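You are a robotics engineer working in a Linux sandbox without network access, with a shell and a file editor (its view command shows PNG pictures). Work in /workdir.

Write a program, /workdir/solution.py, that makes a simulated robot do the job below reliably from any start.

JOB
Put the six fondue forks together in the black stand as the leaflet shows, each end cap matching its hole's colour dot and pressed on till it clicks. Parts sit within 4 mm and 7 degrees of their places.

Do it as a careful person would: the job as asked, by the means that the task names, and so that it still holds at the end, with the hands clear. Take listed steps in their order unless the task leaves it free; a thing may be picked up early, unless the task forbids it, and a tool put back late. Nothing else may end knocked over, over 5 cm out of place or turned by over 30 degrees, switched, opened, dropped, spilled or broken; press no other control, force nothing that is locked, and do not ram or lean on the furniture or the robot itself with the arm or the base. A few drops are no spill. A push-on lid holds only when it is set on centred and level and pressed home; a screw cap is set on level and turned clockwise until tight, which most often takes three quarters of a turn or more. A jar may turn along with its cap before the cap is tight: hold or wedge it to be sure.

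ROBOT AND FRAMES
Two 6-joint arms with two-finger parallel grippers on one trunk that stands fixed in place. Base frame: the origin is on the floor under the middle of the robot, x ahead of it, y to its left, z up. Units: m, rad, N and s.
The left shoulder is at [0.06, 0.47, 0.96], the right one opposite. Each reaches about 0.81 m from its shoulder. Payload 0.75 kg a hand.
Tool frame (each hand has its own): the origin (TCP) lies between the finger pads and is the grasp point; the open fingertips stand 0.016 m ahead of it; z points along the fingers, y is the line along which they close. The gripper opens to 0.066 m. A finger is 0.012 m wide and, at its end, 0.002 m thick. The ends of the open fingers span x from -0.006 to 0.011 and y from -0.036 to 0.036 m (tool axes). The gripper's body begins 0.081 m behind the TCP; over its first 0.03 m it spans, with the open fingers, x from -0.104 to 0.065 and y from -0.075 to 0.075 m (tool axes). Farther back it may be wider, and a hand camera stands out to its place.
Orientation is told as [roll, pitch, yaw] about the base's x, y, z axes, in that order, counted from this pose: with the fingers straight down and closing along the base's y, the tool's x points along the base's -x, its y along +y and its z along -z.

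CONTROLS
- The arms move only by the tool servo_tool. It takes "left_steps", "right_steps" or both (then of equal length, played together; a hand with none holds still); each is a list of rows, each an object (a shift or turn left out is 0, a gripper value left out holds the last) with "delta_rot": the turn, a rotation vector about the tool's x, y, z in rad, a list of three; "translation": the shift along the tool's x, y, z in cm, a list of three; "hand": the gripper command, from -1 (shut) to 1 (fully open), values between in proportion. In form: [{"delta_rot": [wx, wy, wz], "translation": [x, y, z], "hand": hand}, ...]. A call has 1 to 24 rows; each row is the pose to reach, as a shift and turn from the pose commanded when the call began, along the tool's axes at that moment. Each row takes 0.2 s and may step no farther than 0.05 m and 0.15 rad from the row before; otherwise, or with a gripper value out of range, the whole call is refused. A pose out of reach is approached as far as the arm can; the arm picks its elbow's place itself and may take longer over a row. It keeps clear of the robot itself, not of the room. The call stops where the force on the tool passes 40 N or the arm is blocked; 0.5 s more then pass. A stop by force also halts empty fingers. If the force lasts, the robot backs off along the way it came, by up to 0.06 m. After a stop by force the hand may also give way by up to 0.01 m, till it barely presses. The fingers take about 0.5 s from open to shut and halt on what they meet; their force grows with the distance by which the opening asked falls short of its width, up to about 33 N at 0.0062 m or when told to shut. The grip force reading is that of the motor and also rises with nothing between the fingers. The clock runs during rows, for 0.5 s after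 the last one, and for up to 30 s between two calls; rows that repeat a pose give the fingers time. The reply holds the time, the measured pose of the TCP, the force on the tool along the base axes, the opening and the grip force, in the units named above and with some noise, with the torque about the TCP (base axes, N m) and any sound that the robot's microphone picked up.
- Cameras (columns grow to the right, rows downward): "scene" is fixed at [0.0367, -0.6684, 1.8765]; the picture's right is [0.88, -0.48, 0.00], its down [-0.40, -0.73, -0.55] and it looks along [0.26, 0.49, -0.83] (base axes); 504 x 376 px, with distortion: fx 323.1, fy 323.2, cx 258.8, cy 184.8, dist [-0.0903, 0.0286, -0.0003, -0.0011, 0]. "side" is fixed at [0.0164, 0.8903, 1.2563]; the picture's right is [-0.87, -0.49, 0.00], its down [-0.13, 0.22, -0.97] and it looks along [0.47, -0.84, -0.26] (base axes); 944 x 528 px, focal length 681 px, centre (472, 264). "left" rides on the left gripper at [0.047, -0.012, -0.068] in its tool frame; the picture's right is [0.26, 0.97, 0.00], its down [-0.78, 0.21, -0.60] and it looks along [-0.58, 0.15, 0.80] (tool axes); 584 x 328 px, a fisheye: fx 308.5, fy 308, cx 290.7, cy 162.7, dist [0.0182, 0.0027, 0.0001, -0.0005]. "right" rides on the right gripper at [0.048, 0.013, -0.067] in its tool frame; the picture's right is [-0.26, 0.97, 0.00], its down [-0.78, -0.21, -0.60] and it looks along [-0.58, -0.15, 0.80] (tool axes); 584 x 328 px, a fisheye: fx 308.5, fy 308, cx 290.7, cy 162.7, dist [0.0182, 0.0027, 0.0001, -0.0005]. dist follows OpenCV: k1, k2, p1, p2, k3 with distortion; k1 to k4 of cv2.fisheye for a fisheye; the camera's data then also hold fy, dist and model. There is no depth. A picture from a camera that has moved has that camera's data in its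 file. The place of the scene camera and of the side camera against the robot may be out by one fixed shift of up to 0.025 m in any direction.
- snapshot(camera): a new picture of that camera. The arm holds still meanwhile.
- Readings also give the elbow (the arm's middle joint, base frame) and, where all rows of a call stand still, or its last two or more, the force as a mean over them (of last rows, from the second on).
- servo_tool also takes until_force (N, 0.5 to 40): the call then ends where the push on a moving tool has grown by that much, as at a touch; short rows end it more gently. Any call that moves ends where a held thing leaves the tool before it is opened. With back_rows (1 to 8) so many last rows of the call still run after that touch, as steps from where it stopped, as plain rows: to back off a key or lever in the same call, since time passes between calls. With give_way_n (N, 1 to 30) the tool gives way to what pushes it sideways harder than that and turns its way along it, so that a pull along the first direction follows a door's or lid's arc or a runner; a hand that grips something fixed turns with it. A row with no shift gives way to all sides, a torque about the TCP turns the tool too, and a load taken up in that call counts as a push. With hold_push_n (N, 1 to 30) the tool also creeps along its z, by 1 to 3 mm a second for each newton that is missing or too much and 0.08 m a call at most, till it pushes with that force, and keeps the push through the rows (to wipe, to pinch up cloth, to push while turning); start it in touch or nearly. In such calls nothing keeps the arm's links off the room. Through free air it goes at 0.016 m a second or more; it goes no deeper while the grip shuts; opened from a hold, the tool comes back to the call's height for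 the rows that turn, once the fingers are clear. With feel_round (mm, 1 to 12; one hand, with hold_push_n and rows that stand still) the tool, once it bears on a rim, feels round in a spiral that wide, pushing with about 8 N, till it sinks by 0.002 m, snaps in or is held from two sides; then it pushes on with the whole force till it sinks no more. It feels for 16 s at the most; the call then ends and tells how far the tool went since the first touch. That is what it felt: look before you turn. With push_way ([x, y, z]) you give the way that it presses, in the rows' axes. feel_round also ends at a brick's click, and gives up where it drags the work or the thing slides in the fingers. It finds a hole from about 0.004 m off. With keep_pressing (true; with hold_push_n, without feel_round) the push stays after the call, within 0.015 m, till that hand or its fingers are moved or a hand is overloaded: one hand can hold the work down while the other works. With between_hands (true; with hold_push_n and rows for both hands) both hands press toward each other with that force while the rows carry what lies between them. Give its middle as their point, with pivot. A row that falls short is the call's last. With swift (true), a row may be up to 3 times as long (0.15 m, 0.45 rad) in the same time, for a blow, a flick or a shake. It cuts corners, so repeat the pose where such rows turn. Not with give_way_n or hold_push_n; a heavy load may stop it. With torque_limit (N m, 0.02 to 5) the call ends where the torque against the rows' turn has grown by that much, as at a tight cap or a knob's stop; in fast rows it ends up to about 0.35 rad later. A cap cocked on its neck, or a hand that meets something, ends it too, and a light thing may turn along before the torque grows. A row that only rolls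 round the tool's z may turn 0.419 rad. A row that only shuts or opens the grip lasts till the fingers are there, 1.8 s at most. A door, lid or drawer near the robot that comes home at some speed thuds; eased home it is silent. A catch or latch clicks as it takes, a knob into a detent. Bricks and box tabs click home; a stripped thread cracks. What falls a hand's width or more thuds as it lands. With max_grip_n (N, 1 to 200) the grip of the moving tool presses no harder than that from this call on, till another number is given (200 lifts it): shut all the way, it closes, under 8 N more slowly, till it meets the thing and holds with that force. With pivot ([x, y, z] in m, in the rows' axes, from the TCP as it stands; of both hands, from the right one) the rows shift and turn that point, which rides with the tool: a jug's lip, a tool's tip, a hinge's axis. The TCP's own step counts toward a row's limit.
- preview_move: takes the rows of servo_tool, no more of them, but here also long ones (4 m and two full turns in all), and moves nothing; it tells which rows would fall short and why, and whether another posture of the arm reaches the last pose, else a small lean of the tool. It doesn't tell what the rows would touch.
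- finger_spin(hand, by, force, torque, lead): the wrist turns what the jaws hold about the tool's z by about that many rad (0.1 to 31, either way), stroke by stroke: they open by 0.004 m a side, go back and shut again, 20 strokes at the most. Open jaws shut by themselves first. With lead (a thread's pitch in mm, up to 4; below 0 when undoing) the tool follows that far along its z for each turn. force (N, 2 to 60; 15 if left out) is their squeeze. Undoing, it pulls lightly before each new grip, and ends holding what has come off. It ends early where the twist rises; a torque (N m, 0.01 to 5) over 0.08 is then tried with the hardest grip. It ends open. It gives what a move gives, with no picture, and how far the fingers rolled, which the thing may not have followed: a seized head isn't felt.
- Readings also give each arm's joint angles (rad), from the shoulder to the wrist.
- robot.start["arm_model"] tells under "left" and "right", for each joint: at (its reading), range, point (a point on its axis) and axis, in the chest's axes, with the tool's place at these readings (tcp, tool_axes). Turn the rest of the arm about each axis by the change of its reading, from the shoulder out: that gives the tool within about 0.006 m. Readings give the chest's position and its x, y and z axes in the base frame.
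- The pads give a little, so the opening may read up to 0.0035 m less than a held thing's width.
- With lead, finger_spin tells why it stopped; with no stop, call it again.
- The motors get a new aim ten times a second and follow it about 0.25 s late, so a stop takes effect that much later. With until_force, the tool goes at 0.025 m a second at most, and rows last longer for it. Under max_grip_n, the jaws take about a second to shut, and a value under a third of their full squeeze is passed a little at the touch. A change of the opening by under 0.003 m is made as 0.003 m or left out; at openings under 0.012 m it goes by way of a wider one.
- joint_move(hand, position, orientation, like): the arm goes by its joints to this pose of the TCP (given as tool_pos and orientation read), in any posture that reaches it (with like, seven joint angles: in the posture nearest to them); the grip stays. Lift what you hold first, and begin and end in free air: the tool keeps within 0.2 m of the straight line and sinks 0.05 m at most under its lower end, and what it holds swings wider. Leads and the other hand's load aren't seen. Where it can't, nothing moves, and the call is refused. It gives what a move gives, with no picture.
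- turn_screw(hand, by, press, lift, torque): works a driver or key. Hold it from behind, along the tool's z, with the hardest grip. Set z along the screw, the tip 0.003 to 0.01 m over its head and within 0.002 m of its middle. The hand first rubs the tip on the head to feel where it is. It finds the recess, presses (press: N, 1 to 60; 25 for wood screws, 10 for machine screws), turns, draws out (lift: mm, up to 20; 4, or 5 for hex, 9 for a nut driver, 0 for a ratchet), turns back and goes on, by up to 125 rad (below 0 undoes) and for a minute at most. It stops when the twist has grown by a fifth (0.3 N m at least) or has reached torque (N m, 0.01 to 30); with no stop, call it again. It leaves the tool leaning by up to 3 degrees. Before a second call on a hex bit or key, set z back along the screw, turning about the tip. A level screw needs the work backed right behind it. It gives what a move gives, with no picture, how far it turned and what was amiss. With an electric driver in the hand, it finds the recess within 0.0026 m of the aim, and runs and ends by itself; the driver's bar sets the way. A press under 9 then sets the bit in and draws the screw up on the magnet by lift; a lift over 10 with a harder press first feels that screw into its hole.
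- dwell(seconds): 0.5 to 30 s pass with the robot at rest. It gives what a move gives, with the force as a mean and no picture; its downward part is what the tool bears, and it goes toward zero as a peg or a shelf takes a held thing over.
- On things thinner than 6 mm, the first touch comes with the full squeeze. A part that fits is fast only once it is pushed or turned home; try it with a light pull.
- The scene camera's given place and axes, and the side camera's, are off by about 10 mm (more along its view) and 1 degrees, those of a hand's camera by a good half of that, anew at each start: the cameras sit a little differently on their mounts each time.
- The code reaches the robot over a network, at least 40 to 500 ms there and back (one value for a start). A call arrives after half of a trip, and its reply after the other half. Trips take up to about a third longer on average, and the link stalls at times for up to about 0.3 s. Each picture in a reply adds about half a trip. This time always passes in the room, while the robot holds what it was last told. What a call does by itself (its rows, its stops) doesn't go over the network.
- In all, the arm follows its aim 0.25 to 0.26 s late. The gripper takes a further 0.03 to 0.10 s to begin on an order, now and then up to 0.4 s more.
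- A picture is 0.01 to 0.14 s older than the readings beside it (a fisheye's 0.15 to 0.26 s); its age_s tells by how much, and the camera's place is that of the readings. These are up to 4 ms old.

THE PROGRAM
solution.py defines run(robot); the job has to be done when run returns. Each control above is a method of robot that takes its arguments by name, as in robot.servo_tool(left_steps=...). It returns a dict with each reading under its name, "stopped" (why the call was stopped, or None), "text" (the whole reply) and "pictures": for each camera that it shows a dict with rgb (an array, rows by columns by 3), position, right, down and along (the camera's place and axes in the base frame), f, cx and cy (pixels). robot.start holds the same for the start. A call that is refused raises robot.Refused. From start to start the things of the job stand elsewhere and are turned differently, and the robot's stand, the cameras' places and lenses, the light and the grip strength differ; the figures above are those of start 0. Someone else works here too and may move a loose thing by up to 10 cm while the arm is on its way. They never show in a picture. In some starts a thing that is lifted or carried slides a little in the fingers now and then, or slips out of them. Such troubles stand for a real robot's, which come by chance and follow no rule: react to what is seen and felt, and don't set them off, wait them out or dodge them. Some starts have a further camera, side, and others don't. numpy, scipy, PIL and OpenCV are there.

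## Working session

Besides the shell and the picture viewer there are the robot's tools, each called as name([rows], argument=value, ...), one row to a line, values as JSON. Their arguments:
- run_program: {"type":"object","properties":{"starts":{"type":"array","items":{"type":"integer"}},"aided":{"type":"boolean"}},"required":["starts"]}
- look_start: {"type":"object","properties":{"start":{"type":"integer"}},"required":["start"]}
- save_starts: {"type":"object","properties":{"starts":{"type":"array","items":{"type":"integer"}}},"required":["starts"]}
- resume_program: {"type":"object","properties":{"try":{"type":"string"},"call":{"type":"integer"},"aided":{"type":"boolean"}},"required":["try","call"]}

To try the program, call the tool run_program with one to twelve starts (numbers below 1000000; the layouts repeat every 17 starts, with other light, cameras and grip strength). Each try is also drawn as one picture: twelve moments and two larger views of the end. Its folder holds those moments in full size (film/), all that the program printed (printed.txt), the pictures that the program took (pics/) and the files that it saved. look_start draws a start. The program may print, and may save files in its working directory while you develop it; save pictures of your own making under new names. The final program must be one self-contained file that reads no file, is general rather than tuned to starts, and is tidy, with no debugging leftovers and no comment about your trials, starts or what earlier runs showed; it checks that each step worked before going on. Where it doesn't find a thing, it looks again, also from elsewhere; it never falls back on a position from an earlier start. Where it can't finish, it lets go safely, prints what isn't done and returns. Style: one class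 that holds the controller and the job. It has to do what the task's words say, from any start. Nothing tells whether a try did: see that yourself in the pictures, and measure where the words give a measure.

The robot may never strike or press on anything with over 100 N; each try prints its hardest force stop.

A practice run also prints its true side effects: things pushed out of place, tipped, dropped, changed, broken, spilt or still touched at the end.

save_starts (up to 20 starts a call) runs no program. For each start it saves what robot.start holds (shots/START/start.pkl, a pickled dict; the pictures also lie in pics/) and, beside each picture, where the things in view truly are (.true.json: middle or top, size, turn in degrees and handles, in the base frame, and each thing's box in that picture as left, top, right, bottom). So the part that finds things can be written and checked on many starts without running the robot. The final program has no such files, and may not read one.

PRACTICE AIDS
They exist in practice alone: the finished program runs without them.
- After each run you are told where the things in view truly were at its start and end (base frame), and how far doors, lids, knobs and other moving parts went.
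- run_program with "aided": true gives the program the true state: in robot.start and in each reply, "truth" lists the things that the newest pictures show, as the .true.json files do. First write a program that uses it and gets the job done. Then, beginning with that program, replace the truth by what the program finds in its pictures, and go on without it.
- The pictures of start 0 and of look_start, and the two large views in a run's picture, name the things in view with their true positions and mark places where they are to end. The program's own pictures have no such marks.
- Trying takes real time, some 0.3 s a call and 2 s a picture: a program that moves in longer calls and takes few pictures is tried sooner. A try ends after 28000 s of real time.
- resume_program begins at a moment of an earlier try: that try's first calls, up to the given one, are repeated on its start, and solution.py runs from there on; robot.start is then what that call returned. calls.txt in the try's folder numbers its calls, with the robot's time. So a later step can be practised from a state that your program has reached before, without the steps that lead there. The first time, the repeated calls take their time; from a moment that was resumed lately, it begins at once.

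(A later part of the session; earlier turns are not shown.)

View /workdir/t.jpg

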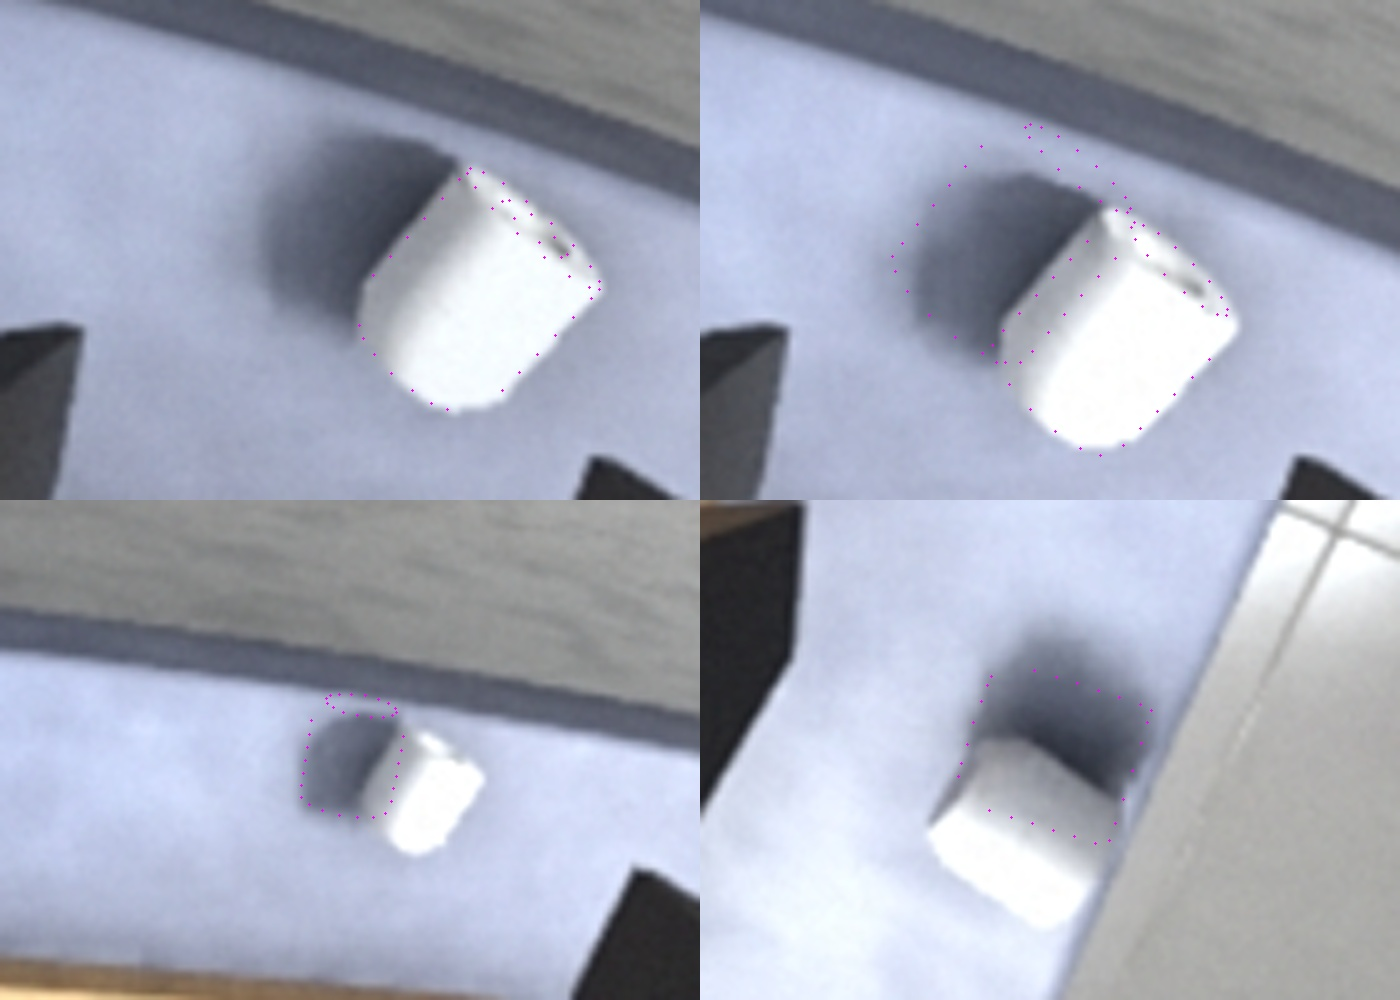

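```bash
cd /workdir && ls && wc -l src/*.py && cat src/a_geometry.py src/b_shapes.py
```

```text
G.pkl
G1.0.pkl
G1.6.pkl
__pycache__
an1.py
an2.py
an3.py
an4.py
an5.py
dev.py
devjob.py
dv.py
dvtools.py
e1.py
e2.py
ed.py
f1.py
f2.py
f3.py
f4.py
f5.py
f6.py
f7.py
fit0.py
geo.py
job.py
ld.py
mont.py
o1.txt
pics
rec.py
runs
shots
solution.py
src
start0
t.jpg
t1.py
t10.py
t11.py
t12.py
t13.py
t14.py
t15.py
t16.py
t17.py
t18.py
t19.py
t2.py
t20.py
t3.py
t4.py
t5.py
t6.py
t7.py
t8.py
t9.py
t_list.py
v
  131 src/a_geometry.py
  181 src/b_shapes.py
  266 src/c_vision.py
  241 src/d_motion.py
  161 src/e_looking.py
  256 src/f_survey.py
  352 src/g_work.py
 1588 total
"""Puts six fondue forks together in their stand: stems, then handles, then end caps.

Things are found by fitting their outlines to the edges in the hand cameras' pictures.
The arms are calibrated on the stand. While one hand holds a part over its place, the
other hand's camera measures what is left of the offset.
"""
from itertools import product
from types import SimpleNamespace as Record

import cv2
import numpy as np
from numpy.linalg import inv, norm
from scipy.optimize import least_squares
from scipy.spatial import ConvexHull
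from scipy.spatial.transform import Rotation

MM = 0.001
DEG = np.pi / 180
X, Y, Z = np.eye(3)
ZERO = np.zeros(3)


# ---------------------------------------------------------------- poses

def frame(at=ZERO, turn=ZERO):
    """Poses (4 x 4) from positions and rotation vectors."""
    at, turn = np.broadcast_arrays(np.asarray(at, float), np.asarray(turn, float))
    pose = np.tile(np.eye(4), at.shape[:-1] + (1, 1))
    matrices = Rotation.from_rotvec(turn.reshape(-1, 3).copy()).as_matrix()
    pose[..., :3, :3] = matrices.reshape(at.shape + (3,))
    pose[..., :3, 3] = at
    return pose


def turned(axis, angle):
    return frame(turn=np.multiply.outer(angle, axis))


def twist(pose):
    """Position and rotation vector of one pose."""
    return np.r_[pose[:3, 3], Rotation.from_matrix(pose[:3, :3]).as_rotvec()]


def place(pose):
    return pose[..., :3, 3]


def carry(pose, points):
    """Points given in a pose's axes, told in the axes in which the pose is given."""
    if np.ndim(points) == 1:
        return pose[..., :3, :3] @ points + place(pose)
    return points @ np.swapaxes(pose[..., :3, :3], -1, -2) + place(pose)[..., None, :]


def unit(vectors):
    return vectors / (norm(vectors, axis=-1, keepdims=True) + 1e-12)


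def swing(start, end):
    """The shortest rotation vector from one direction to another."""
    axis = np.cross(start, end)
    return unit(axis + 1e-9 * X) * np.arctan2(norm(axis), start @ end)


def about(point, turn=ZERO, shift=ZERO):
    """The motion that turns about a point and then shifts."""
    return frame(point + shift, turn) @ frame(-point)


# ---------------------------------------------------------------- arms

HANDS = ("left", "right")
OTHER = {"left": "right", "right": "left"}
SHOULDER = {"left": (0.06, 0.47, 0.96), "right": (0.06, -0.47, 0.96)}
READING_SIGN = {"left": np.array([-1, 1, 1, -1, 1, -1]), "right": np.ones(6)}
READING_SLOT = [0, 1, 3, 4, 5, 6]
UPPER_ARM, ELBOW_CRANK, FOREARM, HAND = 0.30585, 0.1958, 0.3, 0.1997
CHAIN = ((Z, ZERO), (Y, ZERO),
         (Y, UPPER_ARM * (np.sin(ELBOW_CRANK) * X + np.cos(ELBOW_CRANK) * Z)),
         (Z, FOREARM * Z), (Y, ZERO), (Z, HAND * Z))
JOINT_LOW = np.array([-2.9, -1.7, ELBOW_CRANK + 0.36, -2.9, 0.16, -2.9])
JOINT_HIGH = np.array([2.9, 1.17, 2.9, 2.9, 2.1, 2.9])
JOINT_FRICTION = np.array([5.5, 10, 9, 3, 2.5, 6]) * 1e-3
JOINT_SAG = np.array([0, 30, 33, 90, 45, 0]) * 1e-3
SHOULDER_SAG = 20e-3
JOINT_STIFFNESS = np.array([85, 235, 260, 62, 92, 20])
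FINGERS_DOWN = turned(Y, np.pi)
FULL_OPENING = 0.066


def links(hand, joints):
    """The pose after each joint; the last one is the tool's."""
    pose, poses = frame(SHOULDER[hand]), []
    for index, (axis, ahead) in enumerate(CHAIN):
        pose = pose @ frame(ahead, joints[..., index, None] * axis)
        poses.append(pose)
    return poses


def tool_pose(hand, joints):
    return links(hand, joints)[-1]


def joints_for(hand, pose):
    """Joint angles for tool poses; out of reach, the elbow comes out straight."""
    x, y, z = np.moveaxis(carry(pose, -HAND * Z) - SHOULDER[hand], -1, 0)
    cosine = (x * x + y * y + z * z - UPPER_ARM ** 2 - FOREARM ** 2) / (2 * UPPER_ARM * FOREARM)
    bend = np.arccos(np.clip(cosine, -1, 1))
    pitch = np.arctan2(np.hypot(x, y), z) - np.arctan2(FOREARM * np.sin(bend),
                                                       UPPER_ARM + FOREARM * np.cos(bend))
    yaw = np.arctan2(y, x)
    wrist = turned(Y, -pitch - bend) @ turned(Z, -yaw) @ pose
    return np.stack([yaw, pitch - ELBOW_CRANK, bend + ELBOW_CRANK,
                     np.arctan2(wrist[..., 1, 2], wrist[..., 0, 2]),
                     np.arccos(np.clip(wrist[..., 2, 2], -1, 1)),
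                     np.arctan2(wrist[..., 2, 1], -wrist[..., 2, 0])], -1)


def levers(hand, joints, point):
    """How a point that rides with the tool moves with each joint (6 x 3)."""
    return np.array([np.cross(pose[:3, :3] @ axis, point - place(pose))
                     for pose, (axis, _) in zip(links(hand, joints), CHAIN)])


def sag(hand, joints):
    """How far each joint must be aimed past its place to bear the arm's weight."""
    poses = links(hand, joints)
    lift = JOINT_SAG * levers(hand, joints, carry(poses[-1], -HAND / 2 * Z))[:, 2]
    lift[1] += SHOULDER_SAG * levers(hand, joints, place(poses[2]))[1, 2]
    return lift


# ---------------------------------------------------------------- shapes (sizes in mm)
# An outline row holds a point, the line's direction there, the normals of the two faces
# that meet in it and, for the flank of a rod round the z axis, the signed radius.

def line(start, end, face_a=ZERO, face_b=ZERO, radius=0, step=6):
    start, end = np.array(start, float), np.array(end, float)
    count = max(2, round(norm(end - start) / step))
    points = start + np.outer((np.arange(count) + 0.5) / count, end - start)
    rest = np.r_[unit(end - start), face_a, face_b, radius * MM]
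    return Record(outline=np.c_[points * MM, np.tile(rest, (count, 1))])


def ring(centre, radius, axis=Z, rim=False, count=12):
    angle = np.arange(count) * 2 * np.pi / count
    radial = np.outer(np.cos(angle), X) + np.outer(np.sin(angle), np.cross(axis, X))
    face = np.tile(axis, (count, 1))
    return Record(outline=np.c_[(np.array(centre) + radius * radial) * MM, np.cross(axis, radial),
                                face, radial if rim else face, np.zeros(count)])


def hull(points):
    """A convex body that hides what is behind it."""
    points = np.array(points, float) * MM
    return Record(hulls=[np.unique(ConvexHull(points).equations.round(6), axis=0)])


def prism(centre, size, rounding=0):
    """A box, with its upright edges rounded, that the arms keep clear of."""
    return Record(prisms=[np.r_[centre, np.array(size) / 2, rounding] * MM])


def shape(*pieces):
    outlines = [piece.outline for piece in pieces if hasattr(piece, "outline")]
    return Record(outline=np.vstack([np.zeros((0, 13))] + outlines),
                  hulls=sum((getattr(piece, "hulls", []) for piece in pieces), []),
                  prisms=sum((getattr(piece, "prisms", []) for piece in pieces), []))


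def corners(centre, size):
    return np.array(list(product((-0.5, 0.5), repeat=3))) * size + centre


def box(centre, size, step=8):
    half, edges = np.array(size) / 2, []
    for (along, a, b), i, j in product(((X, Y, Z), (Y, Z, X), (Z, X, Y)), (-1, 1), (-1, 1)):
        middle = centre + half * (i * a + j * b)
        edges.append(line(middle - half * along, middle + half * along, i * a, j * b, step=step))
    return shape(*edges, hull(corners(centre, size)), prism(centre, size))


def rod(low, high, radius, step=4):
    octagon = ring(ZERO, radius, count=8).outline[:, :3] / MM
    return shape(*(line(low * Z, high * Z, radius=side * radius, step=step) for side in (-1, 1)),
                 hull(np.r_[octagon + low * Z, octagon + high * Z]),
                 prism((low + high) / 2 * Z, (2 * radius, 2 * radius, high - low), radius))


COUNTER_TOP = 0.9
PITCH = 42
ROW = (np.arange(6) - 2.5) * PITCH
STAND_HOLES = np.array([(x, 0, 140) for x in ROW])
STAND_DOTS = STAND_HOLES - 14.7 * Y
STAND_FRONT_DOTS = STAND_HOLES - 22.8 * Y - 8.2 * Z
RACK_HOLES = np.array([(x, y, 130.3) for x in (-40, 0, 40) for y in (-21, 21)])
BOARD_SPOTS = np.array([(x, 22.5, 12) for x in ROW])

STAND = shape(box((0, 0, 7), (279.6, 68.2, 14)), box((0, 0, 132.3), (276, 45.5, 15.4)),
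              *(box((x, 0, 69.3), (10.8, 28, 110.6)) for x in (-131.7, 131.7)),
              *(ring(hole, 5.2, count=8) for hole in STAND_HOLES),
              *(ring(dot, 7) for dot in STAND_DOTS),
              *(ring(dot, 7, -Y) for dot in STAND_FRONT_DOTS))
RACK = shape(box((0, 0, 3.5), (131.6, 83.5, 7)), box((0, 0, 122.2), (131.6, 83.5, 16.2)),
             *(box((x, 0, 60.5), (10.5, 83.5, 107)) for x in (-60.55, 60.55)))
BOARD = shape(box((0, 0, 6), (259.6, 84.2, 12)), *(prism(spot + 9 * Z, (4, 4, 18), 2) for spot in BOARD_SPOTS))
LEAFLET_LEAN = -30 * DEG
LEAFLET_CORNERS = [(0, 0, 0), (0, 0, 308), (-424, 0, 308), (-424, 0, 0)]
LEAFLET = shape(*(line(LEAFLET_CORNERS[i - 1], LEAFLET_CORNERS[i], step=12) for i in range(4)),
                hull(corners((-212, 2, 154), (424, 3, 308))), prism((-212, 30, 154), (430, 66, 314)))
STEM = shape(rod(11.3, 103, 2.1), rod(0, 11.3, 7.45, 3), rod(-18, 0, 3.5), rod(-95, -18, 1.5),
             ring(11.3 * Z, 7.45, Z, True), ring(ZERO, 7.45, -Z, True),
             line(103 * Z - X, 103 * Z + X), prism(-106 * Z, (7, 7, 22), 3.5))
HANDLE = shape(rod(0, 82, 7.3), ring(82 * Z, 7.3, Z, True, 16), ring(ZERO, 7.3, -Z, True, 16))
CAP = shape(rod(0, 13.3, 7.3, 2.2), ring(16 * Z, 5.6, Z, True, 16), ring(ZERO, 7.3, -Z, True, 16),
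            ring(ZERO, 3.6, -Z, count=8), prism(14.5 * Z, (14, 14, 3), 7))


# One finger, in the tool's axes, with y counted outward from the pad.
FINGER = shape(
    line((9, -0.1, 14.7), (-1.5, -0.2, 14.7), step=1.5),
    *(line(start, end, step=3) for start, end in (
        ((9, -0.1, 14.7), (10.15, 1.13, 4.7)), ((10.15, 1.13, 4.7), (17.63, 5.48, -35.3)),
        ((-1.5, -0.2, 14.7), (-5.14, 0.82, 4.8)), ((-5.14, 0.82, 4.8), (-19.94, 4.86, -37.3)),
        ((8.2, 1.9, 14.7), (17.21, 21.39, -30.3)), ((1.91, 1.82, -3.2), (9.79, 5.81, -43.3)),
        ((1.91, 1.82, -3.2), (-10.62, 5.28, -37.3)))),
    hull([(x, y, 15.2) for x in (-2, 9.5) for y in (-0.3, 2.4)]
         + [(x, y, -43) for x in (-23, 19.7) for y in (5.6, 27.5)]),
    hull([(x, y, z) for x, z in ((-23, -41), (19, -37), (29, -45), (32, -57), (24, -78), (-23, -78))
          for y in (6, 33)]))
GRIPPER = shape(hull(corners((0, 0, -93), (44, 150, 26))), hull(corners((0, 0, -170), (64, 64, 130))),
                hull(corners((-65, 0, -110), (80, 44, 44))))
# Balls (x, y, z, radius) that stand in for the hand when room is checked.
FINGER_BALLS = MM * np.array(
    [(x, 1 + 0.27 * back, 15 - back, 1.2 + 0.16 * back) for back in (1, 6, 12, 20, 30, 42)
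     for x in np.linspace(-0.7 - 0.24 * back, 8.2 + 0.06 * back, 3)]
    + [(x, 20, z, 19) for x in (-6, 17) for z in (-50, -68)])
GRIPPER_BALLS = MM * np.array(
    [(0, y, -93, 26) for y in (-54, -20, 20, 54)] + [(47, y, -84, 20) for y in (-10, 10)]
    + [(-80, 0, -108, 32), (-45, 0, -118, 22), (0, 0, -130, 42), (0, 0, -165, 45), (0, 0, -200, 48)])
FOREARM_BALLS = MM * np.array([(0, 0, z, 48) for z in range(0, 300, 50)])

# The counter with the cooking things at its back, and the room over it while unexplored.
KITCHEN = shape(prism((500, 0, 450), (2000, 3000, 900)), prism((830, 0, 950), (400, 3000, 140)),
                prism((650, -950, 950), (600, 800, 200)))
UNEXPLORED = shape(prism((860, 0, 1050), (1000, 1800, 360)), prism((800, 0, 950), (1050, 1800, 200)))
CAP_LEVEL = shape(prism((760, 0, 900), (1000, 1800, 58)))


# How each kind of part is handled. seat: where it ends, along the stem from the stand's top;
# end, middle: its leading end and its middle along its own axis; depth: how far it goes on
# or in; bite: from how far on it counts as entered; play: how far off centre it may start;
# grips: where along its axis it may be held, the last one with the very fingertips;
# width: its thickness there; lift: how far it is first raised; turns: directions tried for it lying.
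PARTS = {
    "stem": Record(shape=STEM, seat=0, end=-117 * MM, middle=-7 * MM, depth=117 * MM, bite=5 * MM,
                   play=1 * MM, grips=np.array([50, 70, 88, 40]) * MM, width=4.2 * MM,
                   lift=130 * MM, turns=72),
    "handle": Record(shape=HANDLE, seat=11.3 * MM, end=0, middle=41 * MM, depth=91.7 * MM, bite=5 * MM,
                     play=0.6 * MM, grips=np.array([45, 60, 72, 50]) * MM, width=15 * MM,
                     lift=35 * MM, turns=36),
    "cap": Record(shape=CAP, seat=94.3 * MM, end=0, middle=8 * MM, depth=8.7 * MM, bite=3 * MM,
                  play=0.6 * MM, grips=np.array([9, 11.5, 8]) * MM, width=15 * MM,
                  lift=35 * MM, turns=12),
}
PAD = np.array([3.5, 0, 8.5]) * MM
UNDERSIDE, UNDERSIDE_SLOPE = np.array([11.5, 0, -2]) * MM, 10.6 * DEG
TIP_GRIP = 4 * MM
FINGER_PLAY = 15 * MM
STAND_OFF = 45 * MM
HOVER = 15 * MM
TILTS = np.arange(0, 76, 7.5) * DEG


def grasps(kind):
    """Tool poses in a part's axes, by place along its axis and tilt, and by turn about the axis."""
    heights = frame(np.outer(PARTS[kind].grips, Z))[:, None, None]
    poses = heights @ turned(Z, np.arange(0, 360, 6) * DEG) @ turned(Y, np.pi / 2 + TILTS)[:, None] @ frame(-PAD)
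    poses[-1] = poses[-1] @ frame(-TIP_GRIP * Z)
    return poses.reshape(-1, *poses.shape[2:])


def stances(kind):
    """How a part may rest over a point of a level top: upright first, then lying."""
    yaws = np.arange(PARTS[kind].turns) * 2 * np.pi / PARTS[kind].turns
    lying = frame(7.3 * MM * Z, np.outer(yaws, Z)) @ turned(Y, np.pi / 2) @ frame(-PARTS[kind].middle * Z)
    return lying if kind == "stem" else np.r_[[frame()], lying]


def middle_of(part):
    return carry(part.pose, PARTS[part.kind].middle * Z)


def is_lying(part):
    return abs(part.pose[2, 2]) < 0.7


def distance_to(thing, points, within=0.075):
    """Signed distance from points to a thing's prisms; 1 for points well away from it."""
    prisms, local = np.array(thing.shape.prisms), carry(inv(thing.pose), points)
    near = ((local > (prisms[:, :3] - prisms[:, 3:6]).min(0) - within)
            & (local < (prisms[:, :3] + prisms[:, 3:6]).max(0) + within)).all(-1)
    (x, y, z), nearest, result = local[near].T, 1.0, np.ones(near.shape)
    for cx, cy, cz, hx, hy, hz, rounding in prisms if near.any() else ():
        a, b, c = abs(x - cx) - hx + rounding, abs(y - cy) - hy + rounding, abs(z - cz) - hz
        for other, less in ((b, rounding), (c, 0)):
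            outside = np.sqrt(np.maximum(a, 0) ** 2 + np.maximum(other, 0) ** 2)
            a = outside + np.minimum(np.maximum(a, other), 0) - less
        nearest = np.minimum(nearest, a)
    result[near] = nearest
    return result
```

```bash
cd /workdir && cat src/c_vision.py
```

```text
# ---------------------------------------------------------------- pictures

def read_view(name, picture):
    """A fisheye picture with its lens and its edges."""
    tone = cv2.GaussianBlur(np.sqrt(picture["rgb"].astype(np.float32) + 4) * 16, (0, 0), 0.6)
    return Record(name=name, rgb=picture["rgb"], fields={}, own_hand=[], other_hand=[],
                  focal=np.array([picture["f"], picture["fy"]]), bend=np.r_[1, picture["dist"]],
                  centre=np.array([picture["cx"], picture["cy"]]),
                  size=np.array(tone.shape[1::-1]), free=np.ones(tone.shape[:2], np.uint8),
                  slopes=[cv2.Sobel(tone, cv2.CV_32F, *way) / 8 for way in ((1, 0), (0, 1))])


def project(view, points):
    local = (points - place(view.pose)) @ view.pose[:3, :3]
    aside = np.hypot(local[..., 0], local[..., 1]) + 1e-12
    angle = np.arctan2(aside, local[..., 2])
    radius = angle * np.polyval(view.bend[::-1], np.minimum(angle, 1.5) ** 2)
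    return view.centre + view.focal * local[..., :2] * (radius / aside)[..., None]


def sample(image, pixels):
    """Picture values at a two-dimensional array of pixel places; zero outside."""
    return cv2.remap(image, np.clip(pixels, -9, 9999).astype(np.float32), None, cv2.INTER_LINEAR)


def edge_field(view, blur):
    """Edge strength and doubled edge angle as one vector, so that clutter averages out."""
    if blur not in view.fields:
        gx, gy = view.slopes
        strength = np.sqrt((gx * gx + gy * gy).sum(2)) + 1e-3
        field = np.dstack([(gx * gx - gy * gy).sum(2), (2 * gx * gy).sum(2)])
        field *= (view.free / (strength * np.hypot(strength, 7)))[..., None]
        view.fields[blur] = cv2.GaussianBlur(field, (0, 0), blur) * max(1, blur ** 0.7)
    return view.fields[blur]


def edge_score(view, pixels, normals, blur):
    """From -1 to 1: whether an edge with the given normal runs through each pixel."""
    field = sample(edge_field(view, blur), pixels)
    x, y = normals[..., 0], normals[..., 1]
    return field[..., 0] * (x * x - y * y) + field[..., 1] * (2 * x * y)


def hidden(blockers, eye, points):
    """Which points the blockers hide from the eye."""
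    result = np.zeros(len(points), bool)
    points = points + 1.2 * MM * unit(eye - points)
    for blocker in blockers:
        back = inv(blocker.pose)
        start, end = carry(back, points), carry(back, eye)
        for planes in blocker.shape.hulls:
            depth = start @ planes[:, :3].T + planes[:, 3] + 0.1 * MM
            rate = (end - start) @ planes[:, :3].T + 1e-12
            enter = np.where(rate < 0, -depth / rate, 0).max(1)
            leave = np.where(rate > 0, -depth / rate, 1).min(1)
            result |= np.maximum(enter, 0) < np.minimum(leave, 1)
    return result


def outline_from(outline, pose, eye):
    """An outline's points and directions at one or many poses, and which face the eye."""
    point, tangent, face_a, face_b, radius = np.split(outline, (3, 6, 9, 12), 1)
    eye = carry(inv(pose), eye)[..., None, :]
    x, y = eye[..., :1], eye[..., 1:2]
    reach = np.hypot(x, y) + 1e-9
    point = point + (radius * (x * Y - y * X) + radius ** 2 * (x * X + y * Y) / reach) / reach
    ray = unit(eye - point)
    facing = (np.maximum((ray * face_a).sum(-1), (ray * face_b).sum(-1)) > 0.08) | ~face_a.any(1)
    return carry(pose, point), tangent @ np.swapaxes(pose[..., :3, :3], -1, -2), facing


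def pixel_normals(view, points, tangents):
    pixels = project(view, points)
    return pixels, unit(project(view, points + 1e-4 * tangents) - pixels)[..., ::-1] * (1, -1)


def trace(view, things, blockers, margin=-3):
    """The outline points of the things that a view should show."""
    outlines = [outline_from(thing.shape.outline, thing.pose, place(view.pose)) for thing in things]
    points, tangents, shown = (np.concatenate(column) for column in zip(*outlines))
    owners = np.repeat(np.arange(len(things)), [len(outline[0]) for outline in outlines])
    pixels, normals = pixel_normals(view, points, tangents)
    shown &= ((pixels > -margin) & (pixels < view.size - 1 + margin)).all(1)
    shown[shown] = ~hidden(blockers + view.other_hand, place(view.pose), points[shown])
    if margin < 0:
        shown[shown] = ~hidden(view.own_hand, ZERO, carry(inv(view.pose), points[shown]))
    return Record(points=points[shown], pixels=pixels[shown], normals=normals[shown],
                  owners=owners[shown])


def nearest_edges(view, seen, window):
    """How far along its normal an edge lies from each traced point, and whether one does."""
    steps = np.arange(-window - 1, window + 1.01, 0.25)
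    pixels = seen.pixels[:, None] + seen.normals[:, None] * steps[:, None]
    slope = norm(sum(sample(image, pixels) * seen.normals[:, axis, None, None]
                     for axis, image in enumerate(view.slopes)), axis=2)
    peaks = slope * (slope >= np.roll(slope, 1, 1)) * (slope > np.roll(slope, -1, 1))
    peaks *= abs(steps) <= window
    best = (np.minimum(peaks, 25) * np.exp(-0.5 * (steps / (0.6 * window)) ** 2)).argmax(1)
    weight = np.exp(-0.5 * ((steps - steps[best, None]) / 0.8) ** 2) * slope ** 3
    return (weight @ steps) / (weight.sum(1) + 1e-9), peaks[np.arange(len(best)), best] > 3.5


def freedom(members, origin, shift, turn):
    """Lets views or things move as one about a pose; shift (mm) and turn (degrees) are
    the expected sizes of that motion along and about the pose's axes."""
    sigma = np.r_[np.broadcast_to(shift, 3) * MM, np.broadcast_to(turn, 3) * DEG]
    return Record(members=members, origin=origin.copy(), sigma=sigma, used=np.zeros(6))


def sliding(things, shift, turn=0):
    """The freedom of things that stand on a level top."""
    return freedom(things, frame(place(things[0].pose)), (shift, shift, 0), (0, 0, turn))


def pixel_shifts(view, things, seen, freedoms):
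    """How the traced pixels move with each of the freedoms' motions (n x 2 x 6 freedoms)."""
    rates = np.stack([project(view, seen.points + 1e-5 * axis) - seen.pixels
                      for axis in (X, Y, Z)], -1) / 1e-5
    columns = []
    for free in freedoms:
        sign = np.array([thing in free.members for thing in things], float)[seen.owners]
        sign -= view in free.members
        if not sign.any():
            columns.append(np.zeros(rates.shape[:2] + (6,)))
            continue
        spin = np.cross((seen.points - place(free.origin))[:, None], rates)
        axes = free.origin[:3, :3]
        columns.append(np.dstack([rates @ axes, spin @ axes]) * free.sigma * sign[:, None, None])
    return np.dstack(columns)


def displace(freedoms, amounts):
    for free, amount in zip(freedoms, amounts.reshape(-1, 6)):
        motion = free.origin @ frame(*np.split(amount * free.sigma, 2)) @ inv(free.origin)
        free.used = free.used + amount
        for member in free.members:
            member.pose = motion @ member.pose


def search(views, things, freedoms, blockers, rng, draws=1500):
    """Moves the freedoms to where the outlines meet most edges, from far off."""
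    traces = [(view, trace(view, things, blockers, 30)) for view in views]
    traces = [(view, seen, pixel_shifts(view, things, seen, freedoms))
              for view, seen in traces if len(seen.points)]
    if not traces:
        return
    rates = np.vstack([np.einsum("ni,nik->nk", seen.normals, shifts) for _, seen, shifts in traces])
    stiffness = rates.T @ rates / len(rates)
    size = len(stiffness)
    pool = rng.normal(size=(draws, size)) * np.minimum(np.arange(draws), 1)[:, None]
    widest = np.clip(np.sqrt(np.trace(stiffness)) / 4, 1.5, 6)
    for blur in [blur for blur in (6, 6, 3, 3, 3, 1.5, 1.5, 1.5) if blur <= widest] + [0.7, 0.7]:
        score = -0.004 * (pool ** 2).sum(1)
        for view, seen, shifts in traces:
            pixels = seen.pixels + (pool @ shifts.reshape(-1, size).T).reshape(len(pool), -1, 2)
            score += edge_score(view, pixels, seen.normals, blur).sum(1) / len(rates)
        best = pool[np.argsort(-score)[:20]]
        step = np.linalg.cholesky(inv(stiffness / (0.8 * blur) ** 2 + 4 * np.eye(size)))
        pool = np.vstack([best, np.repeat(best, 25, 0) + rng.normal(size=(500, size)) @ step.T])
    displace(freedoms, best[0])


def fit(views, things, freedoms, blockers, windows=(3, 2, 1.5)):
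    """Moves the freedoms till the outlines lie on the nearest edges; gives the covariance."""
    total = np.concatenate([free.used for free in freedoms])
    information = np.eye(len(total))
    for window in windows:
        rates, misses = [np.zeros((0, len(total)))], [[]]
        for view in views:
            seen = trace(view, things, blockers)
            if len(seen.points):
                miss, found = nearest_edges(view, seen, window)
                shifts = pixel_shifts(view, things, seen, freedoms)
                rates.append(np.einsum("ni,nik->nk", seen.normals, shifts)[found])
                misses.append(miss[found])
        rates, misses, step = np.vstack(rates), np.concatenate(misses), 0 * total
        for scale in (window, window / 2, window / 3):
            weighted = rates.T / (1 + ((misses - rates @ step) / scale) ** 2)
            information = weighted @ rates + np.eye(len(total))
            step = np.linalg.solve(information, weighted @ misses - total)
        displace(freedoms, step)
        total += step
    sigma = np.concatenate([free.sigma for free in freedoms])
    return inv(information) * np.outer(sigma, sigma)


def agreement(views, things, blockers, least=12):
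    """Mean edge score along the things' outlines; low where too little of them shows."""
    traces = [(view, trace(view, things, blockers)) for view in views]
    total = sum(edge_score(view, seen.pixels[None], seen.normals, 0.7).sum()
                for view, seen in traces if len(seen.points))
    return total / max(least, sum(len(seen.points) for _, seen in traces))


def sweep(views, form, poses, blur):
    """How well the views show a shape at each of many poses."""
    outline = form.outline[::max(1, len(form.outline) // 45) | 1]
    scores = []
    for some in np.array_split(poses.reshape(-1, 4, 4), poses.size // 16000 + 1):
        total, count = np.zeros(len(some)), np.full(len(some), float(len(outline)))
        for view in views:
            probes = project(view, carry(some, outline[::len(outline) // 3, :3]))
            near = np.flatnonzero(sample(view.free, probes).any(1))
            if len(near):
                points, tangents, facing = outline_from(outline, some[near], place(view.pose))
                pixels, normals = pixel_normals(view, points, tangents)
                total[near] += (edge_score(view, pixels, normals, blur) * facing).sum(1)
                count[near] += (sample(view.free, pixels) * facing).sum(1)
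        scores.append(total / count)
    return np.concatenate(scores).reshape(poses.shape[:-2])


def tint(views, points, blockers):
    """The colour round some points as two contrasts and a brightness; None if no view shows them."""
    colours = []
    for view in views:
        pixels = project(view, points)[None]
        shown = (sample(view.free, pixels)[0] > 0) & ~hidden(blockers + view.other_hand, place(view.pose), points)
        if shown.mean() > 0.6:
            colours.append(np.median(sample(view.rgb, pixels)[0, shown], 0))
    if not colours:
        return None
    red, green, blue = np.median(colours, 0)
    level = max(red, green, blue) + 25
    return np.array([(red - green) / level, ((red + green) / 2 - blue) / level, 0.3 * np.log(level)])


def counter_grid(step, height=COUNTER_TOP):
    """Level points over the part of the counter that the arms reach."""
    x, y = np.meshgrid(np.arange(0.24, 0.68, step), np.arange(-0.56, 0.56, step), indexing="ij")
    return np.dstack([x, y, np.full(x.shape, height)])


def peaks(score, count, width):
    """Indices of the highest local maxima of a score map."""
    score = score.astype(np.float32)
    tops = np.argwhere(score >= cv2.dilate(score, np.ones((width, width), np.uint8)))
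    return [tuple(top) for top in tops[np.argsort(-score[tuple(tops.T)])[:count]]]


def lattice(score, step, spots, weights, count=1, scales=(1,)):
    """Poses on the counter, facing the robot, at which weighted spots (mm) gather most score."""
    pad = int(0.25 / step)
    padded, (rows, columns) = np.pad(score.astype(np.float32), pad), score.shape
    best, best_yaw = np.full(score.shape, -np.inf), np.zeros(score.shape)
    for yaw, scale in product(np.arange(-135, -44, 1.5) * DEG, scales):
        cells = np.rint(carry(turned(Z, yaw), spots * MM * scale / step)[:, :2]).astype(int) + pad
        total = sum(weight * padded[i:i + rows, j:j + columns] for (i, j), weight in zip(cells, weights))
        best_yaw[total > best] = yaw
        best = np.maximum(best, total)
    grid = counter_grid(step)
    return [frame(grid[top], best_yaw[top] * Z) for top in peaks(best, count, 11)]


def dot_rows(view):
    """Likely poses of the stand: where a dark bar bears a row of light dots."""
    step = 3 * MM
    grid = counter_grid(step, COUNTER_TOP + STAND_DOTS[0, 2] * MM)
    light = cv2.GaussianBlur(view.rgb.max(2), (0, 0), 1.5) / np.float32(np.median(view.rgb.max(2)[view.free > 0]))
    dark = sample(np.clip(2.2 - 2.5 * light, 0, 1) * view.free, project(view, grid))
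    gaps = np.r_[STAND_DOTS - 21 * X, STAND_DOTS[-1:] + 21 * X]
    spots = np.r_[STAND_DOTS, gaps, gaps + 18 * Y]
    return lattice(dark, step, spots, [-1] * 6 + [0.7] * 7 + [0.4] * 7, 5, np.arange(0.86, 1.17, 0.04))
```

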